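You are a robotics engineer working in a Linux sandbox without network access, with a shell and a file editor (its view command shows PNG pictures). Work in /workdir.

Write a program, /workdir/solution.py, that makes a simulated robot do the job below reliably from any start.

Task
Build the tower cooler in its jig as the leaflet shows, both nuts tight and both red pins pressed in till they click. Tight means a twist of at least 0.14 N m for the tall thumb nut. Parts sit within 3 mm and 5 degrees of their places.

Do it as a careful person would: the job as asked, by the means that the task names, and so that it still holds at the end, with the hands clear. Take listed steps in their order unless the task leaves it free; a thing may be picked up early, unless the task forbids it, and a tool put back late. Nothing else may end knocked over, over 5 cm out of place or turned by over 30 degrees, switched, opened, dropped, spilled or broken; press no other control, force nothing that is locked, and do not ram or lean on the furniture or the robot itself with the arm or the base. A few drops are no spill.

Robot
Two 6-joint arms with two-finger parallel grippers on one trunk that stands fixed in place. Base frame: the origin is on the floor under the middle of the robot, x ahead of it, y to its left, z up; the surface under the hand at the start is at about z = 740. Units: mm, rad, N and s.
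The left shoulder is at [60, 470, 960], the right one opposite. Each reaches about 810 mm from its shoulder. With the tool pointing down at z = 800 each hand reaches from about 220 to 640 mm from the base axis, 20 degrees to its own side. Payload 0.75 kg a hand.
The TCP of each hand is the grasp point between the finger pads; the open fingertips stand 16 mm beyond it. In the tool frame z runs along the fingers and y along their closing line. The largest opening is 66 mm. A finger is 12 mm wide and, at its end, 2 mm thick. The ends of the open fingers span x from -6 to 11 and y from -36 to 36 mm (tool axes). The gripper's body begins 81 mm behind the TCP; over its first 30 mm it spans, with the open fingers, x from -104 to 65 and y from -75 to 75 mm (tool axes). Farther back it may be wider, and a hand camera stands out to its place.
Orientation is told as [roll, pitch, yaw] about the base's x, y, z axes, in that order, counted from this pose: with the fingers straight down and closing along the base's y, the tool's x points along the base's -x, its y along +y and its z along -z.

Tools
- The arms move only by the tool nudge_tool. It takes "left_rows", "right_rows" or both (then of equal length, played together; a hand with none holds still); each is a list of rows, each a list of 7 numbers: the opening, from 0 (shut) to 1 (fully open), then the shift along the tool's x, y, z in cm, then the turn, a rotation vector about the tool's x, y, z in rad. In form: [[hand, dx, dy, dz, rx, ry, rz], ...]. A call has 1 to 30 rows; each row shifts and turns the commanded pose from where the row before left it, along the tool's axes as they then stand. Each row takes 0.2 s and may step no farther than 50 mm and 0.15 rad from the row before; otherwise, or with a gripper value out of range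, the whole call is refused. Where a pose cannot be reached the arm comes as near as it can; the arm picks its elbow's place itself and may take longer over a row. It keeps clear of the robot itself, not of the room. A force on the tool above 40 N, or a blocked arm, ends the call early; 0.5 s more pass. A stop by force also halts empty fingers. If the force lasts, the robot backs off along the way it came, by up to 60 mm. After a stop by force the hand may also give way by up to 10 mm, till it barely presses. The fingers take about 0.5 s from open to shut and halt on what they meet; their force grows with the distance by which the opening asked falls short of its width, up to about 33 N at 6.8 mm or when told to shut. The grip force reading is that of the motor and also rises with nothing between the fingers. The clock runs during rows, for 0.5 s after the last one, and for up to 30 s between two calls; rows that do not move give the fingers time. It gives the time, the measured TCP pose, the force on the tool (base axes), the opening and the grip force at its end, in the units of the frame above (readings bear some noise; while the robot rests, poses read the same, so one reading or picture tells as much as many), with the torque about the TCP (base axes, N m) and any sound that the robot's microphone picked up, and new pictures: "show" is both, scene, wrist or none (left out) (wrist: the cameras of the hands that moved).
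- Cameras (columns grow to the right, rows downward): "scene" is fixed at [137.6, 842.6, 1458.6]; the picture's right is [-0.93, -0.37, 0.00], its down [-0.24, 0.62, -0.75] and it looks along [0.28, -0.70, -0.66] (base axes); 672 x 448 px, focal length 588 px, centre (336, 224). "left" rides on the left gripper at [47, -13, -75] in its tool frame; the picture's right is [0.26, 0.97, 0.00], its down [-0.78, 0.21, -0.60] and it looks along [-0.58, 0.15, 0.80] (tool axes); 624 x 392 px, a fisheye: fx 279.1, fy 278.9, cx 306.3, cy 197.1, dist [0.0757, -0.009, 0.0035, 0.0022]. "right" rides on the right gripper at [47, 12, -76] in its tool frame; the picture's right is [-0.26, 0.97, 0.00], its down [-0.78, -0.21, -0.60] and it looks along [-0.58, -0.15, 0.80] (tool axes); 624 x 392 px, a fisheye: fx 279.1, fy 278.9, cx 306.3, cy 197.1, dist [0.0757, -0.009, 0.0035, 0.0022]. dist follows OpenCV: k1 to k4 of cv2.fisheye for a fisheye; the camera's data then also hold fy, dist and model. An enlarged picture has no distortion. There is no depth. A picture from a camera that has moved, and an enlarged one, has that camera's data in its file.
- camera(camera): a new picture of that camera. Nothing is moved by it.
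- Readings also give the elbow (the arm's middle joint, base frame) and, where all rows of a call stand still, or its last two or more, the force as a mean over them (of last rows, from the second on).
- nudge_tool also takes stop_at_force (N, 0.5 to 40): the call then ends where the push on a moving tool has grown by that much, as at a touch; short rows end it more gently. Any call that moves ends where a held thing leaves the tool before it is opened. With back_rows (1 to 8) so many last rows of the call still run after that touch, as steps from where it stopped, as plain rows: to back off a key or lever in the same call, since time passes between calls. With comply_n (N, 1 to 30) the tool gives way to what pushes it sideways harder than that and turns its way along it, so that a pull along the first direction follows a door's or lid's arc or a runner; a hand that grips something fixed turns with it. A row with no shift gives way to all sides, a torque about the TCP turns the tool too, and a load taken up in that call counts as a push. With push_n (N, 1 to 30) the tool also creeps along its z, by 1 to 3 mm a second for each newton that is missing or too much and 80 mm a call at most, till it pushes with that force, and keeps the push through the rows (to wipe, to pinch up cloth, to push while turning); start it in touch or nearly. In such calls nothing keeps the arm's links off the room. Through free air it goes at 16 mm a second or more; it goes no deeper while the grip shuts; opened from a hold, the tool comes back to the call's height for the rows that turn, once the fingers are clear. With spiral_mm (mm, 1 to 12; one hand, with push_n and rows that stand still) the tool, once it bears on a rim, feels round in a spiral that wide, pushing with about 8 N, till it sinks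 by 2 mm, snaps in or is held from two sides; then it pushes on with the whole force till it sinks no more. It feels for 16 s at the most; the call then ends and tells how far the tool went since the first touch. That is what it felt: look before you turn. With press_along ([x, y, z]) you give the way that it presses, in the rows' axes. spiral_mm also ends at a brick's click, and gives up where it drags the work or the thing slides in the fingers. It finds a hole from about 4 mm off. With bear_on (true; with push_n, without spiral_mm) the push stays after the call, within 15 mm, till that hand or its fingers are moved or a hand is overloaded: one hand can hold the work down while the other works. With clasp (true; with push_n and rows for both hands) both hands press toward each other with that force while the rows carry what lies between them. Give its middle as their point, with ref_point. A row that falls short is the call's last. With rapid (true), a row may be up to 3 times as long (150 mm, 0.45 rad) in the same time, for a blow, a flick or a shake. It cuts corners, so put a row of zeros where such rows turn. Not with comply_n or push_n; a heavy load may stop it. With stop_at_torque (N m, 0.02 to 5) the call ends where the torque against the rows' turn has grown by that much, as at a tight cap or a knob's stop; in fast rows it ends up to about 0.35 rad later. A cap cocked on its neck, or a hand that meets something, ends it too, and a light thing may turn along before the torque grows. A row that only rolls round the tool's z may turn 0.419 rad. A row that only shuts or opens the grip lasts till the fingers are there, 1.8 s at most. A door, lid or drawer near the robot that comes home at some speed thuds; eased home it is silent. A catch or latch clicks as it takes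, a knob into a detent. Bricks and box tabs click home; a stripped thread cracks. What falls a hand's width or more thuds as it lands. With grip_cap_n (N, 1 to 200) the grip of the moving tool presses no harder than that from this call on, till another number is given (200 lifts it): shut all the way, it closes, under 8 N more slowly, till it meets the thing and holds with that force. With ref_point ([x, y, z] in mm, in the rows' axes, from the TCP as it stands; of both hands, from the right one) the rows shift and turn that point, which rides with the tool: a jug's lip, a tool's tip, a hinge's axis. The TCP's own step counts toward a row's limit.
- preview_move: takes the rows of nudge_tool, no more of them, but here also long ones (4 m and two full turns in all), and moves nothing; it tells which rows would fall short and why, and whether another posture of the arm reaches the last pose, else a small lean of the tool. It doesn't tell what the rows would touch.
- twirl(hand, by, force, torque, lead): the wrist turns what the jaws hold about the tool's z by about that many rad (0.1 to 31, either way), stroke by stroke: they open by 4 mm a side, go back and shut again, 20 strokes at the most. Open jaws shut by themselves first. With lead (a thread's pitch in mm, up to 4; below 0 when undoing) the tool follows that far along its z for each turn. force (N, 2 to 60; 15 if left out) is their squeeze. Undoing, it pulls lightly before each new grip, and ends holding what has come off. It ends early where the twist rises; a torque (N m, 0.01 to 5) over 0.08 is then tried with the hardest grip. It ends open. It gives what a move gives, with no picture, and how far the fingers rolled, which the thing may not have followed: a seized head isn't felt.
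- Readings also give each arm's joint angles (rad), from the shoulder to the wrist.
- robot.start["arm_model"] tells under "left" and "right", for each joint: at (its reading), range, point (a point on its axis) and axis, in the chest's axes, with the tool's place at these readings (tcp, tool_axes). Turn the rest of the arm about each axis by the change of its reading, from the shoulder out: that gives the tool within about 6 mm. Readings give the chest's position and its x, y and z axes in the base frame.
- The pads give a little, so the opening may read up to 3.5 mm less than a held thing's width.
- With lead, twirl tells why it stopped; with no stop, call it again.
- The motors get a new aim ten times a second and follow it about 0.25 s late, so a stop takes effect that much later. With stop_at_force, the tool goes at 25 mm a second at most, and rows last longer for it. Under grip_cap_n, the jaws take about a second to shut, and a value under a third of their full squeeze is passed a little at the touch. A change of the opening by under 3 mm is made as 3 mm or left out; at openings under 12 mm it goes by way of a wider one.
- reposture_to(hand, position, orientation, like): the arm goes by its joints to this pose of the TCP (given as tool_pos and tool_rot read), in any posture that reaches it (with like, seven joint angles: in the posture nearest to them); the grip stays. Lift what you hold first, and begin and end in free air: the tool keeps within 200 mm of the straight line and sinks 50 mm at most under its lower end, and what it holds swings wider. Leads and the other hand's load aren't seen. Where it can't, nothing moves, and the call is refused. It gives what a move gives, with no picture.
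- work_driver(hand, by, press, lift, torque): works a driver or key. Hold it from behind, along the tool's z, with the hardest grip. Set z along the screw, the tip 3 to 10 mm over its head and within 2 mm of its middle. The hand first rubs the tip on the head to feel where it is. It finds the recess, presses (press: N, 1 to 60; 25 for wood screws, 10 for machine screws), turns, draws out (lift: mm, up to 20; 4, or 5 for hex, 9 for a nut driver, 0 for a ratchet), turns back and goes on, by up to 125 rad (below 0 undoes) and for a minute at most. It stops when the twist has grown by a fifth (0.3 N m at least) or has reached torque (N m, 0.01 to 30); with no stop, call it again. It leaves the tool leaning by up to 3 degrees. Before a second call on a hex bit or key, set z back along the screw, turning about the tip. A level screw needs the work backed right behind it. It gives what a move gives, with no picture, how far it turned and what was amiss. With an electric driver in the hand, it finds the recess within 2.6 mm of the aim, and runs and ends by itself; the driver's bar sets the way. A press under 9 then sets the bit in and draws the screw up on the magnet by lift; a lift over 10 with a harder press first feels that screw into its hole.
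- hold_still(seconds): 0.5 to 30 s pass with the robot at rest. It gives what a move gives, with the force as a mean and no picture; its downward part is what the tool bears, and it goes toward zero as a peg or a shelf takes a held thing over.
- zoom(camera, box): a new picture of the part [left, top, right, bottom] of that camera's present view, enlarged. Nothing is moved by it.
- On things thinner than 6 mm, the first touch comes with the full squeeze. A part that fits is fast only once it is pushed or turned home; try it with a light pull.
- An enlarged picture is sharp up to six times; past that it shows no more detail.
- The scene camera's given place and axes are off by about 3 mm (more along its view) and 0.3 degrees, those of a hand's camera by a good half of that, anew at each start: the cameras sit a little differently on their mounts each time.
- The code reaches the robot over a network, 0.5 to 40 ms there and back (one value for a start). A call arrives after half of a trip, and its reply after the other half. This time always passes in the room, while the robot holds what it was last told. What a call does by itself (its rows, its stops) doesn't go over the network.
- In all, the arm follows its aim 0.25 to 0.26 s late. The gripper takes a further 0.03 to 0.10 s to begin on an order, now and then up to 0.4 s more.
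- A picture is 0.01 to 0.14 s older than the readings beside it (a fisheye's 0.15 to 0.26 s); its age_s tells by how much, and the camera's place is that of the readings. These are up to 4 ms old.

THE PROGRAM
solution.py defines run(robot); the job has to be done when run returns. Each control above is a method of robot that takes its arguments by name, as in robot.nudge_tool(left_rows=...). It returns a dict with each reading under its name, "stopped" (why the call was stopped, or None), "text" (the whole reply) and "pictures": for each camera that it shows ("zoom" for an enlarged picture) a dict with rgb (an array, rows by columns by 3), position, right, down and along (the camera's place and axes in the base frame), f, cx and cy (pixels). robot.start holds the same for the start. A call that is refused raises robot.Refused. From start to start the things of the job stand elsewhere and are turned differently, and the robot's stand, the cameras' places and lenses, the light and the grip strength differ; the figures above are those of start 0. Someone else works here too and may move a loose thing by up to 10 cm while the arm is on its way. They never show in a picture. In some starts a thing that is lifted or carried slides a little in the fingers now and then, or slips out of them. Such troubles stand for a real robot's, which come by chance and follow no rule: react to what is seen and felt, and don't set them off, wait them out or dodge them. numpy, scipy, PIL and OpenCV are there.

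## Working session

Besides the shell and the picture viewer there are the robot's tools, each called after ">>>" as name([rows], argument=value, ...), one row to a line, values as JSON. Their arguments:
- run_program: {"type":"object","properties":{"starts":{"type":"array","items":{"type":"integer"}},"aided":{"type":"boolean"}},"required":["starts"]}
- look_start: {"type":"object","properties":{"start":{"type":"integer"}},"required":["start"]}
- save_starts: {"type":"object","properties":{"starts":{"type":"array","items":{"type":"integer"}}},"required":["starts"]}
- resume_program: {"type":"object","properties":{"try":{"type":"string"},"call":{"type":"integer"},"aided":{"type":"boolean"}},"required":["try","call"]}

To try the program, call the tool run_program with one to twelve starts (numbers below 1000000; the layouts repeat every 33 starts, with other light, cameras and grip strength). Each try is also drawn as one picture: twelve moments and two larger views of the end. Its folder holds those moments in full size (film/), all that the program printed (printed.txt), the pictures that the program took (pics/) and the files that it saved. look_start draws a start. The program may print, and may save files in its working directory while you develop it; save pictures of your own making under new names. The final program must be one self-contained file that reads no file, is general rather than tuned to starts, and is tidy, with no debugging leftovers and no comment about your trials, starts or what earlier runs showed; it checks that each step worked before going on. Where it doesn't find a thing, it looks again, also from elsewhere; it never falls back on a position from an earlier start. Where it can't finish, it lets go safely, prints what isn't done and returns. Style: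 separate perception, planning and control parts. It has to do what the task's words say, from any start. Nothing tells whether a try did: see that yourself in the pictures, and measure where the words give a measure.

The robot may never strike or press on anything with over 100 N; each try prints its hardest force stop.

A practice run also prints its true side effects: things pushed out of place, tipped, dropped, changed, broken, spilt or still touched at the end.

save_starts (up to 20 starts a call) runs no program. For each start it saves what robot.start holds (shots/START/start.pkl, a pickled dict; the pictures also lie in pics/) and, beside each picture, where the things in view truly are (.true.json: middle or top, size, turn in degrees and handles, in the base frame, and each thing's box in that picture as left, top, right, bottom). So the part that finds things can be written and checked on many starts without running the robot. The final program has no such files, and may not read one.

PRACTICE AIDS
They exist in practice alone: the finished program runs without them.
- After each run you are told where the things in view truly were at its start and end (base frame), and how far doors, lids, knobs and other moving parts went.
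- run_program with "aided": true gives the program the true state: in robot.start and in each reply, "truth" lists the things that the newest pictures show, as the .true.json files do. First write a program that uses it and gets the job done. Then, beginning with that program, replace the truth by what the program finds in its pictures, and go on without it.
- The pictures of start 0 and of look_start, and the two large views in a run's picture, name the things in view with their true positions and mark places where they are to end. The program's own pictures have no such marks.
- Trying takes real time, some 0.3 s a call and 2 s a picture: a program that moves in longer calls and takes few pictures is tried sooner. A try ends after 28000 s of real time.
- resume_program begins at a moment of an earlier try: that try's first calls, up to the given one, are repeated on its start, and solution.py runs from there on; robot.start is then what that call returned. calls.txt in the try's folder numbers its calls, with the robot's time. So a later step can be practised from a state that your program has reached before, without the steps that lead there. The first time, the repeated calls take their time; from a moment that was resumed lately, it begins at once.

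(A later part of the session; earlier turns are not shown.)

```bash
cd /workdir; ls; wc -l src/*.py dev/*; cat src/a_geometry.py src/b_parts.py
```

```text
dev
pics
resume.txt
runs
shots
solution.py
src
start0
v
   235 src/a_geometry.py
   227 src/b_parts.py
    76 src/c_kinematics.py
   165 src/d_edges.py
   195 src/e_world.py
   275 src/e_x_find.py
   306 src/f_plan.py
   181 src/g_arm.py
   146 src/h_scout.py
   249 src/i_job.py
     7 dev/build.py
    53 dev/fit_al.pkl
   128 dev/fit_base.pkl
    60 dev/fit_block.pkl
   124 dev/fit_bridge.pkl
    85 dev/fit_cover.pkl
    85 dev/fit_cu.pkl
   111 dev/fit_fan.pkl
   399 dev/fit_jig.pkl
   110 dev/fit_nut.pkl
   109 dev/fit_rack.pkl
    16 dev/k1.py
    39 dev/kin0.py
    44 dev/kinfit.py
     3 dev/lg
    40 dev/lib.py
    36 dev/m2.py
    15 dev/meas.py
    24 dev/mont.py
    21 dev/ortho.py
    13 dev/ovm.py
    70 dev/shapefit.py
    81 dev/shapes0.py
    22 dev/stitch.py
     8 dev/t1.py
    11 dev/t10.py
    23 dev/t2.py
    33 dev/t3.py
     9 dev/t4.py
    22 dev/t5.py
    26 dev/t6.py
    13 dev/t7.py
    25 dev/t8.py
    15 dev/t9.py
    19 dev/vw.py
    76 dev/x_dbg.py
    22 dev/x_fric.py
    15 dev/x_nut.py
    36 dev/x_nut2.py
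    13 dev/x_run1.py
    48 dev/x_survey.py
  4164 total
import itertools

import cv2
import numpy as np
from scipy.spatial import ConvexHull
from scipy.spatial.transform import Rotation

cv2.setNumThreads(1)

# =====================================================================================
# Geometry (mm, rad; a pose is a 4 x 4 matrix)
# =====================================================================================

TABLE = 740.0
UP = np.array([0.0, 0.0, 1.0])
rad = np.radians


def rot_x(a):
    c, s = np.cos(a), np.sin(a)
    return np.array([[1.0, 0, 0], [0, c, -s], [0, s, c]])


def rot_y(a):
    c, s = np.cos(a), np.sin(a)
    return np.array([[c, 0, s], [0, 1.0, 0], [-s, 0, c]])


def rot_z(a):
    c, s = np.cos(a), np.sin(a)
    return np.array([[c, -s, 0], [s, c, 0], [0, 0, 1.0]])


def rot_vec(v):
    return cv2.Rodrigues(np.asarray(v, float))[0]


def vec_of(R):
    return Rotation.from_matrix(R).as_rotvec()


def pose(R=None, p=(0, 0, 0)):
    T = np.eye(4)
    if R is not None:
        T[:3, :3] = R
    T[:3, 3] = p
    return T


def shift(x=0.0, y=0.0, z=0.0):
    return pose(None, (x, y, z))


def inv(T):
    return pose(T[:3, :3].T, -T[:3, :3].T @ T[:3, 3])


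def carry(T, points):
    return np.asarray(points) @ T[:3, :3].T + T[:3, 3]


def step(v):
    """The pose of a small step: a shift and a rotation vector."""
    return pose(rot_vec(v[3:]), v[:3])


def gap(A, B):
    """The step, in A's axes, that leads from A to B."""
    D = inv(A) @ B
    return np.r_[D[:3, 3], vec_of(D[:3, :3])]


def blend(A, B, t):
    return A @ step(gap(A, B) * t)


def skew(v):
    return np.array([[0, -v[2], v[1]], [v[2], 0, -v[0]], [-v[1], v[0], 0]])


def adjoint(T):
    """Turns a step told in T's own axes into one told in the axes that T is given in."""
    R = T[:3, :3]
    return np.block([[R, skew(T[:3, 3]) @ R], [np.zeros((3, 3)), R]])


def norm(v):
    return float(np.sqrt(np.dot(v, v)))


def unit(v):
    return np.asarray(v, float) / (np.linalg.norm(v, axis=-1, keepdims=True) + 1e-12)


def wrap(a):
    return (a + np.pi) % (2 * np.pi) - np.pi


def across(axis):
    """Two unit vectors at right angles to the axis and to each other."""
    u = unit(np.cross(axis, (1.0, 0, 0) if abs(axis[0]) < 0.9 else (0, 1.0, 0)))
    return u, np.cross(axis, u)


def spread(shift_mm, turn_deg):
    """The covariance of a step with these standard deviations."""
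    return np.diag(np.r_[np.ones(3) * shift_mm, rad(np.ones(3) * turn_deg)] ** 2)


def patch(a, b, c, pitch):
    """Points on a triangle, no farther apart than the pitch."""
    a, b, c = min(((a, b, c), (b, c, a), (c, a, b)), key=lambda t: norm(t[2] - t[1]))
    along, over = (np.linspace(0, 1, int(length / pitch) + 2) for length in (max(norm(b - a), norm(c - a)), norm(c - b)))
    return (a + along[:, None, None] * (b - a + over[:, None] * (c - b))).reshape(-1, 3)


class Shape:
    """A rigid body: convex solids that hide and block, and the outlines that a camera sees."""

    FACES = 14

    def __init__(self):
        self.hulls, self.lines, self.rods = [], [], []

    def hull(self, points):
        self.hulls.append(np.asarray(points, float))
        return self

    def line(self, *points):
        self.lines += [(a, b) for a, b in zip(points, points[1:])]
        return self

    def prism(self, outline, axis, lo, hi, open_below=False, drawn=True):
        """A convex outline pushed along an axis; open_below leaves out its lowest edges."""
        a, b = (np.insert(np.array(outline, float), axis, v, axis=1) for v in (lo, hi))
        floor = min(a[:, 2].min(), b[:, 2].min())
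        for p, q in zip(np.r_[a, b, a], np.r_[np.roll(a, 1, 0), np.roll(b, 1, 0), b]):
            if drawn and not (open_below and max(p[2], q[2]) < floor + 1e-6):
                self.line(p, q)
        return self.hull(np.r_[a, b])

    def box(self, x, y, z, **how):
        """Each extent is a pair of limits, or a half width about the middle."""
        x, y, z = ((-v, v) if np.isscalar(v) else v for v in (x, y, z))
        return self.prism([(x[0], y[0]), (x[1], y[0]), (x[1], y[1]), (x[0], y[1])], 2, *z, **how)

    def ring(self, centre, radius, axis=(0, 0, 1.0), sides=16):
        u, v = across(unit(axis))
        a = np.linspace(0, 2 * np.pi, sides + 1)[:, None]
        radius = radius / np.cos(np.pi / sides)
        return self.line(*(np.array(centre) + radius * (np.cos(a) * u + np.sin(a) * v)))

    def rod(self, a, b, radius, end_radius=None):
        """A cylinder or cone, whose outline depends on the view."""
        a, b = np.array(a, float), np.array(b, float)
        end_radius = radius if end_radius is None else end_radius
        self.rods.append(np.r_[a, b, radius, end_radius])
        u, v = across(unit(b - a))
        t = np.linspace(0, 2 * np.pi, 12, endpoint=False)[:, None]
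        ring = np.cos(t) * u + np.sin(t) * v
        return self.hull(np.r_[a + radius * ring, b + end_radius * ring])

    def add(self, other, T):
        """Take over another shape's solids and outlines, placed at T."""
        self.hulls += [carry(T, h) for h in other.hulls]
        self.lines += [(carry(T, a), carry(T, b)) for a, b in other.lines]
        self.rods += [np.r_[carry(T, r[:3]), carry(T, r[3:6]), r[6:]] for r in other.rods]
        return self

    def done(self, pitch=3.5):
        """Work out the face planes, the bounds and a cloud of points on the surface."""
        self.segments = np.array(self.lines, float).reshape(-1, 2, 3)
        self.planes = np.tile([0, 0, 0, -1e4], (len(self.hulls), self.FACES, 1)).astype(float)
        cloud = []
        for planes, corners in zip(self.planes, self.hulls):
            hull = ConvexHull(corners)
            faces = hull.equations[np.unique(hull.equations.round(2) + 0.0, axis=0, return_index=True)[1]]
            planes[:len(faces)] = faces[:self.FACES]
            cloud += [patch(*triangle, 0.8 * pitch) for triangle in corners[hull.simplices]]
        cloud = np.concatenate(self.hulls + cloud)
        self.cloud = cloud[np.unique((cloud / pitch).round() @ (1, 1e3, 1e6), return_index=True)[1]]
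        self.corners = np.concatenate(self.hulls)
        self.lows = np.array([h.min(0) for h in self.hulls])
        self.highs = np.array([h.max(0) for h in self.hulls])
        self.middle = (self.lows.min(0) + self.highs.max(0)) / 2
        self.radius = float(np.linalg.norm(self.corners - self.middle, axis=1).max())
        return self

    def outline(self, eye):
        """All straight pieces of edges and of the rods' contours, seen from the eye."""
        if not self.rods:
            return self.segments
        rods = np.array(self.rods)
        a, b = rods[:, :3], rods[:, 3:6]
        axis = unit(b - a)
        to_eye = eye - a - axis * ((eye - a) * axis).sum(1, keepdims=True)
        away = np.linalg.norm(to_eye, axis=1, keepdims=True) + 1e-9
        taper = (rods[:, 7:] - rods[:, 6:7]) / np.linalg.norm(b - a, axis=1, keepdims=True)
        c = np.clip((rods[:, 6:7] + taper * ((eye - a) * axis).sum(1, keepdims=True)) / away, -1, 1)
        sides = [(c * to_eye + s * np.sqrt(1 - c * c) * np.cross(axis, to_eye)) / away for s in (1, -1)]
        pieces = [np.stack([a + rods[:, 6:7] * n, b + rods[:, 7:] * n], 1) for n in sides]
        return np.concatenate([self.segments, *pieces])

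    def hides(self, eye, points, margin=-0.2):
        """Which of the points the solids, grown by the margin, hide from the eye."""
        hidden = np.zeros(len(points), bool)
        rays = points - eye
        rays[np.abs(rays) < 1e-6] = 1e-6
        t0 = (self.lows[:, None] - margin - eye) / rays
        t1 = (self.highs[:, None] + margin - eye) / rays
        enter, leave = np.minimum(t0, t1).max(2), np.maximum(t0, t1).min(2)
        solid, ray = np.nonzero((enter < leave) & (enter < 1) & (leave > 0))
        if len(ray):
            planes = self.planes[solid]
            height = planes[..., :3] @ eye + planes[..., 3] - margin
            slope = np.einsum("ijk,ik->ij", planes[..., :3], rays[ray])
            slope[np.abs(slope) < 1e-9] = 1e-9
            t = -height / slope
            enter = np.where(slope < 0, t, 0).max(1)
            leave = np.where(slope > 0, t, 1).min(1)
            hidden[ray[np.maximum(enter, 0) < np.minimum(leave, 1)]] = True
        return hidden

    def distance(self, points, limit):
        """About the least distance of the points from the solids, up to the limit."""
        points = points[((points > self.lows.min(0) - limit) & (points < self.highs.max(0) + limit)).all(1)]
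        near = ((points > self.lows[:, None] - limit) & (points < self.highs[:, None] + limit)).all(2)
        solid, point = np.nonzero(near)
        if not len(point):
            return limit
        planes = self.planes[solid]
        heights = np.einsum("ijk,ik->ij", planes[..., :3], points[point]) + planes[..., 3]
        boxed = np.maximum(self.lows[solid] - points[point], points[point] - self.highs[solid])
        outside = np.where(boxed.max(1) > 0, np.linalg.norm(np.maximum(boxed, 0), axis=1), -np.inf)
        return min(limit, float(np.maximum(heights.max(1), outside).min()))


# =====================================================================================
# The things of the job: their shapes, where they can be gripped and where they belong
# =====================================================================================

def twice(half):
    return Shape().add(half, pose()).add(half, pose(rot_z(np.pi)))


def comb(shape, slots, half_slot, half_length, y, z, bevel=(0.0, 0.0)):
    """Teeth along x, with slots between them whose mouths are bevelled."""
    sides = [-half_length, *(x + s * half_slot for x in slots for s in (-1, 1)), half_length]
    for a, b in zip(sides[::2], sides[1::2]):
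        left = [(a + bevel[0], z[1]), (a, z[1] - bevel[1])] if a > -half_length and bevel[0] else [(a, z[1])]
        right = [(b, z[1] - bevel[1]), (b - bevel[0], z[1])] if b < half_length and bevel[0] else [(b, z[1])]
        shape.prism([(a, z[0]), (b, z[0]), *right, *left], 1, *y)
    return shape


PIPE_PLACES = (-16.0, 0.0, 16.0)
RACK_PLACES = (-37.0, 0.0, 37.0)
LEG, STUD, PEG, PIPE_LENGTH = 32.0, 56.0, 17.0, 109.0
PACK_HEIGHT, JIG_FLOOR, JIG_TOP = 9.0, 6.3, 46.7


def jig_shape():
    half = Shape().prism([(66.2, JIG_FLOOR), (76.1, JIG_FLOOR), (76.1, 15.5), (69, 15.5), (66.2, 8)], 1, -16, 16)
    half.prism([(35.5, JIG_FLOOR), (42.1, JIG_FLOOR), (42.1, JIG_TOP), (37.1, JIG_TOP), (35.5, 42.3)], 0, -27, 27)
    comb(half, PIPE_PLACES, 3.25, 27, (20.5, 35.5), (JIG_FLOOR, JIG_TOP), (1.7, 2.9))
    return twice(half.box(11.6, (55, 76.7), (0, 2), open_below=True)).box(80, 55.1, (1.2, JIG_FLOOR - 0.1))


def rack_shape():
    half = comb(Shape().box(46.8, (35.6, 42), (4, 35.7)), RACK_PLACES, 4.0, 46.8, (20.5, 35.6), (4, 35.7))
    return twice(half.box(11.6, (45, 66.7), (0, 1.3), open_below=True)).box(49.8, 45, (0, 4))


def block_shape():
    half = Shape().box(11.6, (38.8, 60.5), (0, 1.3), open_below=True).ring((0, 21.4, 15.5), 3.0)
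    return twice(half).box(12.5, 38.8, (0, 15.5))


def leaflet_shape():
    """The origin is the middle of the board's foot; it leans back along x."""
    board = Shape().box((0, 3), 215, (0, 380))
    return Shape().add(board, pose(rot_y(rad(28.5)))).box((0, 200), 215, (0, 3), drawn=False)


def base_shape():
    half = Shape().box((25.3, 66), 11.6, (0, 3.5)).rod((STUD, 0, 3.5), (STUD, 0, 30), 2.75).ring((STUD, 0, 31), 2.1)
    for y in (20, -20):
        half.line((0, y, 0), (25.3, y, 0), (25.3, y, 9.2))
    block = twice(half).box(25.3, 20, (0, 9.2), drawn=False)
    return comb(block, PIPE_PLACES, 3.1, 25.3, (-20, 20), (9.2, 14.2), (1.0, 2.8))


def pipe_shape():
    bend = [(0, LEG - 11.2 * (1 - np.sin(a)), 14.2 - 11.2 * np.cos(a)) for a in np.linspace(0, np.pi / 2, 4)]
    half, path = Shape(), [(0, 0, 3), *bend, (0, LEG, 101.2)]
    for a, b in zip(path, path[1:]):
        half.rod(a, b, 2.85)
    return twice(half.rod(path[-1], (0, LEG, PIPE_LENGTH), 2.85, 0.8))


def bridge_shape():
    half = Shape().box((46, 66), 11.9, (0, 10.6)).ring((STUD, 0, 15.5), 3.55)
    return twice(half).box(66, 14.8, (10.6, 15.5)).box(20.9, 14, (15.5, 35.7))


def nut_shape():
    shape = Shape().rod((0, 0, 0), (0, 0, 19.3), 6.8).rod((0, 0, 20), (0, 0, 32.3), 10.8)
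    for z, radius in ((0, 6.8), (0, 3.2), (20, 10.8), (32.3, 10.8), (33, 3.2)):
        shape.ring((0, 0, z), radius)
    return shape


def plate_shape(height, hole):
    shape = Shape().box(25, 45, (0, height))
    for x, y in itertools.product(PIPE_PLACES, (-LEG, LEG)):
        shape.ring((x, y, height), hole)
    return shape


def cover_shape():
    half = Shape().ring((PEG, 0, 8), 2.85)
    for y in (-15, 15):
        half.rod((PEG, y, 8), (PEG, y, 13), 2.45).rod((PEG, y, 13), (PEG, y, 16), 2.45, 1.0)
    return plate_shape(8.0, 3.55).add(twice(half), pose())


def fan_shape():
    """The lip points along -x."""
    shape = Shape().box(7.4, 30, (0, 60.3)).box((-25.9, 7.4), 22.3, (60.6, 63.7)).box((0.5, 7.4), 14, (63.7, 81.5))
    for y in (-15.1, 0, 15.1):
        shape.ring((-16.5, y, 63.7), 2.9)
    return shape.ring((-7.4, 0, 30), 28.2, (1, 0, 0), 32).ring((7.4, 0, 30), 28.2, (1, 0, 0), 32)


def pin_shape():
    shape = Shape().rod((0, 0, 0), (0, 0, 4), 1.0, 2.4).rod((0, 0, 4), (0, 0, 11), 2.4).rod((0, 0, 12), (0, 0, 25), 7.5)
    return shape.ring((0, 0, 12), 7.5).ring((0, 0, 25), 7.5)


FINGER_TIP, FULL_OPENING = 16.0, 66.0
CAMERA_PLACES = ((47.0, 12.5, -75.5), (47.0, -12.5, -75.5))


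def finger_shape():
    """The finger on the tool's +y side, shut: solids between cross sections (z, x limits, y limits)."""
    sections = [(FINGER_TIP, (-5.3, 5.3), (0, 2)), (-30, (-20, 17.5), (3.3, 22.3)), (-45, (-25, 28), (4.5, 24.7)),
                (-58, (-26, 25), (5.5, 25.3)), (-58.1, (-20, 20), (6, 25.3)), (-72, (-20, 20), (6.5, 25.3))]
    corners = [[(x, y, z) for x in xs for y in ys] for z, xs, ys in sections]
    return Shape().hull(corners[0] + corners[1]).hull(sum(corners[1:4], [])).hull(corners[4] + corners[5])


def palm_shape():
    """The rest of the gripper: rail, camera, bracket and wrist."""
    shape = Shape().box(20, 75, (-96, -73)).box((-27, 33), 75, (-102, -96)).box((20, 42), 18, (-92, -80))
    shape.box((41, 66), 24, (-93, -70)).box((-106, 0), 24, (-150, -98))
    return shape.rod((0, 0, -100), (0, 0, -135), 30).rod((0, 0, -135), (0, 0, -235), 42)


FINGERS = [finger_shape().done(), Shape().add(finger_shape(), np.diag([1.0, -1, 1, 1])).done()]
PALM = palm_shape().done()
FOREARM = Shape().rod((0, 0, 0), (0, 0, 300), 40).done()


def fingers_at(opening):
    return [(finger, shift(y=side * opening / 2)) for finger, side in zip(FINGERS, (1, -1))]


class Grip:
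    """The tool's pose in a part's axes, the width between the pads, and how little it is liked."""

    def __init__(self, T, width, cost):
        self.T, self.width, self.cost = T, width, cost


def grips(spot, closing, width, leans, bite=0.0, cost=0.0, down=(0, 0, -1.0)):
    """Grips that lean by these degrees about the closing line.

    The fingertips end `bite` beyond the spot; without one, their lower corners are level with it."""
    found, closing, down = [], np.array(closing, float), np.array(down, float)
    for lean in rad(np.array(leans, float)):
        z = rot_vec(closing * lean) @ down
        tip = spot + (bite * z if bite else -5.5 * abs(np.sin(lean)) * down)
        for y in (closing, -closing):
            found.append(Grip(pose(np.c_[np.cross(y, z), y, z], tip - FINGER_TIP * z), width, cost))
    return found


class Kind:
    """`turns` counts the turns about z that leave the shape as it was; `rests` are its poses on a table, the usual one first."""

    def __init__(self, name, shape, count=1, turns=2, rests=(pose(),), holds=(), pitch=3.5):
        self.name, self.shape, self.count, self.rests = name, shape.done(pitch), count, rests
        self.twins = np.array([pose(rot_z(2 * np.pi * k / turns)) for k in range(turns)])
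        self.round = turns > 2
        self.foot = self.shape.cloud[self.shape.cloud[:, 2] < 12][::3]
        self.grips = [Grip(grip.T, grip.width, grip.cost + 8 * self.hidden_in(grip) ** 2) for grip in holds]

    def hidden_in(self, grip):
        """How much of the part's foot the fingers hide from the hand's camera."""
        seen = [np.any([finger.hides(carry(inv(U), eye), carry(inv(grip.T @ U), self.foot), 1.0)
                        for finger, U in fingers_at(grip.width)], axis=0) for eye in CAMERA_PLACES]
        return np.mean(seen)

    def __repr__(self):
        return self.name


def lying(height, tilt=90.0):
    return pose(rot_y(rad(tilt)), (0, 0, height))


X_LINE, Y_LINE = (1, 0, 0), (0, 1, 0)
LEANS = (0, -7, 7, -14, 14, -21, 21, -28, 28, -35, 35, -42, 42)
PLATE_GRIPS = [g for y in (0, -12, 12) for g in grips((0, y, 1.2), X_LINE, 50, LEANS, cost=abs(y) / 8)]

NUT_HEAD, NUT_BITE = 22.0, 4.0

JIG = Kind("jig", jig_shape())
RACK = Kind("pipe rack", rack_shape())
BLOCK = Kind("pin block", block_shape())
LEAFLET = Kind("leaflet", leaflet_shape(), turns=1, pitch=12)
BASE = Kind("base", base_shape(), holds=[
    g for y in (0, -6, 6, -11, 11) for g in grips((0, y, 5.5), X_LINE, 50.6, LEANS, cost=abs(y) / 8)])
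PIPE = Kind("heat pipe", pipe_shape(), 3, rests=(lying(2.85),), holds=grips((0, LEG, 90), Y_LINE, 6, (*LEANS, -49, 49), bite=10))
BRIDGE = Kind("bridge", bridge_shape(), holds=[
    g for z in (22, 27) for g in grips((0, 0, z), X_LINE, 42, LEANS, cost=(z - 22) / 8)])
NUT = Kind("thumb nut", nut_shape(), 2, 24, (lying(8.85, 84), pose()), holds=(
    grips((0, 0, 26.5), Y_LINE, NUT_HEAD, range(0, 91, 5), bite=5) + grips((0, 0, 30), Y_LINE, NUT_HEAD, range(10, 35, 3), 3.5, 1.0)))
COPPER_PACK = Kind("copper pack", plate_shape(8.4, 3.35), 2, holds=PLATE_GRIPS)
ALUMINIUM_PACK = Kind("aluminium pack", plate_shape(8.4, 3.35), 5, holds=PLATE_GRIPS)
COVER = Kind("cover", cover_shape(), holds=PLATE_GRIPS)
FAN = Kind("fan", fan_shape(), 2, 1, holds=grips((4, 0, 66.5), X_LINE, 7, LEANS) + grips((4, 0, 66.5), Y_LINE, 28, LEANS, cost=1))
PIN = Kind("red pin", pin_shape(), 2, 24, (lying(7.5),), grips((0, 0, 19), Y_LINE, 15, range(0, 91, 5), bite=3))
FIXTURES = (JIG, RACK, BLOCK, LEAFLET)
PLATES = (COPPER_PACK, ALUMINIUM_PACK, COVER)
PARTS = (BASE, PIPE, BRIDGE, NUT, *PLATES, FAN, PIN)


class Seat:
    """Where a part comes to rest in the jig by its own weight.

    It first meets its guides `entry` above that, and may be let go `short` above it, to slide home.
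    A nut or pin then has `travel` to go."""

    def __init__(self, kind, x, z, entry, short=0.0, travel=0.0, yaw=0.0, aside=0.0):
        self.kind, self.entry, self.short, self.aside = kind, entry, short, aside
        self.home = pose(rot_z(yaw), (x, 0, z))
        self.T = shift(z=travel) @ self.home


def leaflet_steps():
    """The seats in the leaflet's order."""
    base, pipes, bridge, packs = 7.4, 16.6, 12.0, 47.5
    tips, cover = pipes + PIPE_LENGTH, packs + 7 * PACK_HEIGHT
    plates = [COPPER_PACK] * 2 + [ALUMINIUM_PACK] * 5 + [COVER]
    return [Seat(BASE, 0, base, JIG_TOP - base, 6),
            *(Seat(PIPE, x, pipes, JIG_TOP - pipes, 6) for x in PIPE_PLACES[::-1]),
            Seat(BRIDGE, 0, bridge, 26.5, 14),
            *(Seat(NUT, x, bridge + 15.5, 5.5, travel=5.5) for x in (STUD, -STUD)),
            *(Seat(kind, 0, z, tips - z, min(20, cover - z)) for kind, z in zip(plates, packs + PACK_HEIGHT * np.arange(8))),
            *(Seat(FAN, side * (PEG + 16.5), cover + 8 - 60.6, 8, yaw=yaw, aside=side * 5) for side, yaw in ((1, 0), (-1, np.pi))),
            *(Seat(PIN, side * PEG, cover, 7, travel=4) for side in (1, -1))]
```

```bash
cd /workdir; cat src/c_kinematics.py src/d_edges.py src/e_world.py
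```

```text
# =====================================================================================
# Kinematics of one arm
# =====================================================================================

POINTING_DOWN = np.diag([-1.0, 1, -1])


def read_pose(reply, hand):
    R = Rotation.from_euler("xyz", reply[hand + "_tool_rot"]).as_matrix() @ POINTING_DOWN
    return pose(R, reply[hand + "_tool_pos"])


def camera_pose(picture):
    u, _, v = np.linalg.svd(np.array([picture["right"], picture["down"], picture["along"]]).T)
    return pose(u @ v, picture["position"])


class Chain:
    """Shoulder, elbow and a spherical wrist, always in the posture with the elbow up."""

    UPPER, CRANK, FORE, HAND = np.hypot(300, 60), np.arctan2(60, 300), 300.0, 200.0
    REACH = 599.0
    LOW = np.array([-2.9, -1.7, 0.2, -2.75, 0.2, -3.0])
    HIGH = np.array([2.9, 1.2, 2.8, 2.75, 2.12, 3.0])

    def __init__(self, hand, offset):
        self.side, self.offset = 1 if hand == "right" else -1, offset
        self.shoulder = np.array([60.0, -470.0 * self.side, 960.0])

    def links(self, q):
        """The forearm's frame, the tool's pose, and each joint's axis and a point on it."""
        s = self.side
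        swing = rot_z(s * q[0])
        elbow = self.shoulder + swing @ rot_y(q[1]) @ (60.0, 0, 300.0)
        fore = swing @ rot_y(q[1] + q[2])
        wrist = elbow + self.FORE * fore[:, 2]
        rolled = fore @ rot_z(s * q[3])
        R = rolled @ rot_y(q[4]) @ rot_z(s * q[5])
        axes = [s * UP, swing[:, 1], swing[:, 1], s * fore[:, 2], rolled[:, 1], s * R[:, 2]]
        points = [self.shoulder, self.shoulder, elbow, wrist, wrist, wrist]
        return pose(fore, elbow), pose(R, wrist + self.HAND * R[:, 2]), np.array(axes), np.array(points)

    def pose(self, q):
        return self.links(q)[1]

    def slopes(self, q):
        """The tool's step, in its own axes, for a turn of each joint."""
        _, T, axes, points = self.links(q)
        return np.c_[np.cross(axes, T[:3, 3] - points) @ T[:3, :3], axes @ T[:3, :3]].T

    def span(self, T):
        return np.linalg.norm(T[..., :3, 3] - self.HAND * T[..., :3, 2] - self.shoulder, axis=-1)

    def joints(self, T, reach=605.5):
        """The angles for one pose or an array of them; a wrist beyond the reach is drawn in."""
        x, y, z = np.moveaxis(T[..., :3, 3] - self.HAND * T[..., :3, 2] - self.shoulder, -1, 0)
        d = np.clip(self.span(T), 50, reach)
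        swing = np.arctan2(y, x)
        lift = np.arctan2(np.hypot(x, y), z) - self.CRANK - np.arccos(
            (self.UPPER ** 2 + d * d - self.FORE ** 2) / (2 * self.UPPER * d))
        bend = self.CRANK + np.arccos((d * d - self.UPPER ** 2 - self.FORE ** 2) / (2 * self.UPPER * self.FORE))
        ca, sa, cp, sp = np.cos(swing), np.sin(swing), np.cos(lift + bend), np.sin(lift + bend)
        fore = np.stack([ca * cp, sa * cp, -sp, -sa, ca, 0 * ca, ca * sp, sa * sp, cp], -1)
        M = fore.reshape(*fore.shape[:-1], 3, 3) @ T[..., :3, :3]
        return np.stack([self.side * swing, lift, bend, self.side * np.arctan2(M[..., 1, 2], M[..., 0, 2]),
                         np.arccos(np.clip(M[..., 2, 2], -1, 1)),
                         self.side * np.arctan2(M[..., 2, 1], -M[..., 2, 0])], -1)

    def strain(self, T):
        """How awkward the posture is: 0 when easy, infinite out of reach."""
        q, spare = self.joints(T) - self.offset.value, self.REACH - self.span(T)
        room = np.minimum(q - self.LOW, self.HIGH - q)
        cost = (np.maximum(1 - room / 0.3, 0) ** 2).sum(-1) * 2 + np.maximum(1 - spare / 30, 0) ** 2 * 2
        return np.where((room.min(-1) > 0) & (spare > 0), cost + 0.25 * q[..., 3] ** 2, np.inf)


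# =====================================================================================
# Perception: fitting shapes to the edges of a picture
# =====================================================================================

class View:
    """A pinhole picture. `at` is where its camera is thought to be, in the base frame."""

    BINS = 8

    def __init__(self, picture, at):
        self.rgb = picture["rgb"]
        self.f, self.centre = picture["f"], np.array([picture["cx"], picture["cy"]]) - 0.5
        self.size = np.array(self.rgb.shape[1::-1])
        self.at = at
        self.screens = []
        self.tone = cv2.GaussianBlur(np.sqrt((self.rgb.astype(np.float32) + 6) / 261), (0, 0), 0.8)
        self._maps = {}

    def pixels(self, points):
        """Where points, given in the camera's axes, show."""
        return points[..., :2] / np.maximum(points[..., 2:], 1.0) * self.f + self.centre

    def project(self, points):
        return self.pixels(carry(inv(self.at), points))

    def inside(self, uv, border=3):
        return ((uv > border) & (uv < self.size - 1 - border)).all(-1)

    def on_level(self, uv, z):
        """The point at height z that shows at the pixel."""
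        ray = np.insert((np.asarray(uv, float) - self.centre) / self.f, 2, 1.0, axis=-1) @ self.at[:3, :3].T
        return self.at[:3, 3] + ray * (z - self.at[2, 3]) / np.minimum(ray[..., 2:], -0.05)

    def edge_maps(self, scale):
        """For each edge direction, how clearly such an edge passes near each coarse pixel."""
        if scale not in self._maps:
            tone = cv2.resize(self.tone, None, fx=1 / scale, fy=1 / scale, interpolation=cv2.INTER_AREA)
            gx, gy = (cv2.Sobel(tone, cv2.CV_32F, *d, scale=1 / 8) for d in ((1, 0), (0, 1)))
            c, s = (gx * gx - gy * gy).sum(2), 2 * (gx * gy).sum(2)
            power = np.hypot(c, s) + 1e-9
            clear = power / (power + 0.035 ** 2)
            maps = []
            for a in np.arange(self.BINS) * 2 * np.pi / self.BINS:
                agree = np.maximum((c * np.float32(np.cos(a)) + s * np.float32(np.sin(a))) / power, 0)
                response = cv2.GaussianBlur(clear * agree ** 3, (0, 0), 0.8)
                maps.append(response - 0.6 * cv2.GaussianBlur(response, (0, 0), 4))
            self._maps[scale] = np.array(maps)
        return self._maps[scale]


def edge_samples(view, shape, T, others=(), count=500, pitch=3.0):
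    """Points on the shape's visible outline (its own axes), their pixels and the edge normals.

    T is the shape's pose in the camera's axes; `others` lists (shape, pose, margin) in those axes."""
    eye = inv(T)[:3, 3]
    pieces = shape.outline(eye)
    ends = carry(T, pieces)
    length = np.linalg.norm(np.diff(view.pixels(ends), axis=1)[:, 0], axis=1)
    length = np.minimum(length, 1500) * (ends[..., 2].min(1) > 15)
    total = np.cumsum(length)
    marks = np.arange(0.5, total[-1], max(pitch, total[-1] / (3 * count)))
    index = np.searchsorted(total, marks)
    t = 1 - (total[index] - marks) / length[index]
    along = pieces[index, 1] - pieces[index, 0]
    points = pieces[index, 0] + t[:, None] * along
    seen = carry(T, points)
    uv = view.pixels(seen)
    keep = np.flatnonzero(view.inside(uv))
    keep = keep[~shape.hides(eye, points[keep])]
    for other, U, margin in (*view.screens, *others):
        if len(keep):
            back = inv(U)
            keep = keep[~other.hides(back[:3, 3], carry(back, seen[keep]), margin)]
    if len(keep) > count:
        keep = keep[np.linspace(0, len(keep) - 1, count).astype(int)]
    tangent = unit(view.pixels(carry(T, points[keep] + 0.01 * unit(along[keep]))) - uv[keep])
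    return points[keep], uv[keep], tangent[:, ::-1] * (1, -1), (index[keep], t[keep])


def edge_peaks(view, uv, normals, reach, most=4):
    """The offsets and strengths of the clearest edges across each sample."""
    offsets = np.arange(-reach - 2, reach + 3, dtype=float)
    profile = 0
    for side in (-1.3, 0, 1.3):
        at = (uv + side * normals[:, ::-1] * (1, -1))[:, None] + offsets[:, None] * normals[:, None]
        profile = profile + cv2.remap(view.tone, at.astype(np.float32), None, cv2.INTER_LINEAR,
                                      borderMode=cv2.BORDER_REPLICATE)
    slope = np.linalg.norm(profile[:, 2:] - profile[:, :-2], axis=2) / 6
    before, here, after = slope[:, :-2], slope[:, 1:-1], slope[:, 2:]
    strength = np.where((here > before) & (here >= after), here, 0)
    place = offsets[2:-2] + np.clip(0.5 * (before - after) / np.minimum(before - 2 * here + after, -1e-6), -.5, .5)
    best = np.argsort(-strength, axis=1)[:, :most]
    strength = np.take_along_axis(strength, best, 1) ** 2
    return np.take_along_axis(place, best, 1), strength / (strength + 0.02 ** 2)


def edge_slopes(view, T, points, normals):
    """How far each sample moves across its edge for a small step of the shape."""
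    seen = carry(T, points)
    g = np.c_[normals, -(normals * seen[:, :2]).sum(1) / seen[:, 2]] * view.f / seen[:, 2:] @ T[:3, :3]
    return np.c_[g, np.cross(points, g)]


class Fit:
    """A fitted pose in the camera's axes, what the picture tells of it, and how well it matches."""

    def __init__(self, T, info=None, score=0.0, samples=0):
        self.T, self.score, self.samples = T, score, samples
        self.info = np.zeros((6, 6)) if info is None else info


def fit_edges(view, shape, T, doubt, others=(), reach=8, prior=None):
    """Move the shape from T, within the covariance `doubt`, till its outline lies on the picture's edges."""
    prior = T if prior is None else prior
    pull = np.linalg.inv(doubt)
    for window in [r for r in (24, 12, 6) if r < 1.5 * reach] + [3]:
        points, uv, normals, _ = edge_samples(view, shape, T, others)
        if len(points) < 12:
            return Fit(T)
        place, strength = edge_peaks(view, uv, normals, window + 1)
        for sigma in window * np.array([0.6, 0.45, 0.33, 0.25, 0.25]):
            moved = ((view.pixels(carry(T, points)) - uv) * normals).sum(1)
            miss = place - moved[:, None]
            weight = strength * np.exp(-0.5 * (miss / sigma) ** 2)
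            share = weight / (weight.sum(1, keepdims=True) + 0.15)
            J = edge_slopes(view, T, points, normals)
            trust = min(1.0, 60 / len(points)) / max(sigma, 0.75) ** 2
            info = J.T @ (J * share.sum(1)[:, None]) * trust
            push = J.T @ (share * miss).sum(1) * trust
            T = T @ step(np.linalg.solve(info + pull, push - pull @ gap(prior, T)))
    return Fit(T, info, float((strength * np.exp(-0.5 * (miss / 1.1) ** 2)).max(1).mean()), len(points))


def slide_match(view, uv, normals, reach, scale):
    """The best shift of the samples within reach (pixels) on the coarse edge maps, and its score."""
    maps = view.edge_maps(scale)
    r = int(np.ceil(reach / scale))
    bins = np.round(np.arctan2(normals[:, 1], normals[:, 0]) * view.BINS / np.pi).astype(int) % view.BINS
    xy = np.round((uv + 0.5) / scale - 0.5).astype(int)
    lo, hi = xy.min(0) - r, xy.max(0) + r + 1
    size = np.array(maps.shape[:0:-1])
    a, b = np.maximum(lo, 0), np.minimum(hi, size)
    patch = np.zeros((view.BINS, *(hi - lo)[::-1]), np.float32)
    patch[:, a[1] - lo[1]:b[1] - lo[1], a[0] - lo[0]:b[0] - lo[0]] = maps[:, a[1]:b[1], a[0]:b[0]]
    windows = np.lib.stride_tricks.sliding_window_view(patch, (2 * r + 1, 2 * r + 1), (1, 2))
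    total = windows[bins, xy[:, 1] - lo[1] - r, xy[:, 0] - lo[0] - r].mean(0)
    row, col = np.unravel_index(total.argmax(), total.shape)
    return np.array([col - r, row - r]) * scale, float(total[row, col])


def seek(view, shape, T, doubt, others=()):
    """Find the shape anywhere within the covariance about T: coarsely first, if that is wide."""
    points, uv, normals, _ = edge_samples(view, shape, T, others, 200)
    if len(points) < 12:
        return Fit(T)
    J = edge_slopes(view, T, points, normals)
    reach = min(3 * np.sqrt(np.percentile(np.einsum("ij,jk,ik->i", J, doubt, J), 90)), 200)
    start = T
    if reach > 8:
        slide, _ = slide_match(view, uv, normals, reach, 2 if reach < 30 else 4)
        weight = 20 / len(points)
        start = T @ step(np.linalg.solve(weight * J.T @ J + np.linalg.inv(doubt), weight * J.T @ (normals @ slide)))
    return fit_edges(view, shape, start, doubt, others, min(reach, 12), T)


# =====================================================================================
# Perception: a Kalman filter over the arms' errors and the things' poses
# =====================================================================================

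class Angles:
    """Errors of the six joints' readings."""

    def __init__(self):
        self.value = np.zeros(6)

    def correct(self, change):
        self.value = self.value + change


class Frame:
    def __init__(self, T):
        self.T = T

    def correct(self, change):
        self.T = self.T @ step(change)


class Thing(Frame):
    """Its pose is told in the base frame, or in that of its parent: a hand or a fixture."""

    def __init__(self, kind, T):
        super().__init__(T)
        self.kind, self.shape, self.parent = kind, kind.shape, None

    def where(self):
        return self.T if self.parent is None else self.parent.where() @ self.T

    def middle(self):
        return carry(self.where(), self.shape.middle)


class Hand:
    """What is known of one hand: its readings, their errors, its camera's mount and its load."""

    OFFSET = np.diag(rad([0.7, 0.5, 0.5, 3.0, 3.0, 3.0]) ** 2)
    SLOP = np.diag(rad([0.06, 0.06, 0.08, 0.25, 0.25, 0.25]) ** 2)
    MOUNT = spread(1.5, 0.2)

    def __init__(self, name, start):
        self.name, self.lens = name, start["pictures"][name]
        self.given_mount = inv(read_pose(start, name)) @ camera_pose(self.lens)
        self.offset, self.slop, self.mount = Angles(), Angles(), Frame(self.given_mount)
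        self.chain = Chain(name, self.offset)
        self.read(start)
        self.slop_at, self.load = self.reading, None

    def read(self, reply):
        self.reading = self.chain.joints(read_pose(reply, self.name))
        self.width = reply[self.name + "_width"]

    def error(self):
        return self.offset.value + self.slop.value

    def joints(self):
        return self.reading + self.error()

    def where(self):
        return self.chain.pose(self.joints())


def on_table(T, shift_mm, turn_deg, loose=0.15):
    """The covariance of a thing at T that may slide and turn on the table."""
    axes = np.kron(np.eye(2), T[:3, :3].T)
    return axes @ np.diag(np.r_[shift_mm, shift_mm, loose, rad([loose, loose, turn_deg])] ** 2) @ axes.T


class World:
    """All that is known of the scene, with one covariance for all of it."""

    MISFIT = spread(0.2, 0.2)

    def __init__(self, start):
        self.unknowns, self.P, self.things = [], np.zeros((0, 0)), []
        self.hands = [Hand(name, start) for name in ("left", "right")]
        for hand in self.hands:
            for unknown, doubt in ((hand.offset, hand.OFFSET), (hand.slop, hand.SLOP), (hand.mount, hand.MOUNT)):
                self.renew(unknown, doubt)

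    def renew(self, unknown, doubt):
        """Forget what ties the unknown to all others, and give it this covariance."""
        if unknown not in self.unknowns:
            unknown.slot = slice(len(self.P), len(self.P) + 6)
            self.unknowns.append(unknown)
            self.P = np.pad(self.P, (0, 6))
        self.P[unknown.slot] = self.P[:, unknown.slot] = 0
        self.loosen(unknown, doubt)

    def loosen(self, unknown, doubt):
        self.P[unknown.slot, unknown.slot] += doubt

    def put(self, thing, T, doubt, parent=None):
        if thing not in self.things:
            self.things.append(thing)
        for hand in self.hands:
            hand.load = thing if hand is parent else None if hand.load is thing else hand.load
        thing.T, thing.parent = T, parent
        self.renew(thing, doubt)
        return thing

    def forget(self, thing):
        self.put(thing, thing.where(), np.zeros((6, 6)))
        self.things.remove(thing)

    def all(self, kind):
        return [thing for thing in self.things if thing.kind is kind]

    def moved(self, hand, reading):
        """The part of a hand's error that hangs on its posture fades as the arm moves."""
        keep = np.exp(-np.abs(reading - hand.slop_at).max() / 0.8)
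        slot, hand.slop_at = hand.slop.slot, reading
        hand.slop.value = hand.slop.value * keep
        self.P[slot] *= keep
        self.P[:, slot] *= keep
        self.loosen(hand.slop, (1 - keep ** 2) * hand.SLOP)

    def update(self, model, seen, gain):
        """Take in a pose. `model` gives its expected value and slopes; `gain` is what it tells."""
        total = np.zeros(len(self.P))
        for _ in range(3):
            expected, H = model()
            S = H @ self.P @ H.T + self.MISFIT
            K = np.linalg.solve(S, H @ self.P).T
            change = K @ (gap(expected, seen) + H @ total) - total
            for unknown in self.unknowns:
                if change[unknown.slot].any():
                    unknown.correct(change[unknown.slot])
            total += change
        self.P -= K @ (S - np.linalg.inv(gain + np.linalg.inv(S))) @ K.T
        self.P = (self.P + self.P.T) / 2

    def aim_view(self, view):
        """Bring the view's camera pose up to date."""
        self.moved(view.hand, view.reading)
        view.at = view.hand.chain.pose(view.reading + view.hand.error()) @ view.hand.mount.T

    def camera_slopes(self, view, T, held=False):
        hand, H = view.hand, np.zeros((6, len(self.P)))
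        H[:, hand.mount.slot] = -adjoint(inv(T))
        if not held:
            slopes = hand.chain.slopes(view.reading + hand.error())
            H[:, hand.offset.slot] = H[:, hand.slop.slot] = -adjoint(inv(hand.mount.T @ T)) @ slopes
        return H

    def expect(self, view, thing):
        """The thing's pose in the view's axes, and its slopes over the unknowns."""
        self.aim_view(view)
        held = thing.parent is view.hand
        T = inv(view.hand.mount.T) @ thing.T if held else inv(view.at) @ thing.where()
        H = self.camera_slopes(view, T, held)
        H[:, thing.slot] = np.eye(6)
        if isinstance(thing.parent, Thing):
            H[:, thing.parent.slot] = adjoint(inv(thing.T))
        return T, H

    def camera_doubt(self, view, T):
        """What the hand's errors alone add to the covariance of a pose T in the view's axes."""
        H = self.camera_slopes(view, T)
        return H @ self.P @ H.T + self.MISFIT

    def in_front(self, view, shape, T, apart=()):
        """The things that may hide part of the shape, in the view's axes."""
        middle, found = carry(T, shape.middle), []
        for thing in self.things:
            if thing in apart or (isinstance(thing.parent, Hand) and thing.parent is not view.hand):
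                continue
            U = inv(view.hand.mount.T) @ thing.T if thing.parent is view.hand else inv(view.at) @ thing.where()
            other = carry(U, thing.shape.middle)
            along = np.clip(other @ middle / (middle @ middle), 0, 1)
            if norm(other - along * middle) < thing.shape.radius + along * shape.radius:
                found.append((thing.shape, U, 0.5 if thing.parent is view.hand else -0.3))
        return found

    def match(self, view, thing, shape=None, apart=(), start=None):
        """Fit the thing to the view within what the filter allows; nothing is taken in."""
        shape = shape or thing.shape
        T, H = self.expect(view, thing)
        doubt, others = H @ self.P @ H.T + self.MISFIT, self.in_front(view, shape, T, (thing, *apart))
        return seek(view, shape, T, doubt, others) if start is None else fit_edges(view, shape, start, doubt, others, 6, T)

    def accept(self, view, thing, fit):
        self.update(lambda: self.expect(view, thing), fit.T, fit.info)

    def observe(self, view, thing, least=0.35, **how):
        """Fit the thing, and take the fit in if it matches well enough."""
        fit = self.match(view, thing, **how)
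        if fit.score >= least:
            self.accept(view, thing, fit)
        return fit
```

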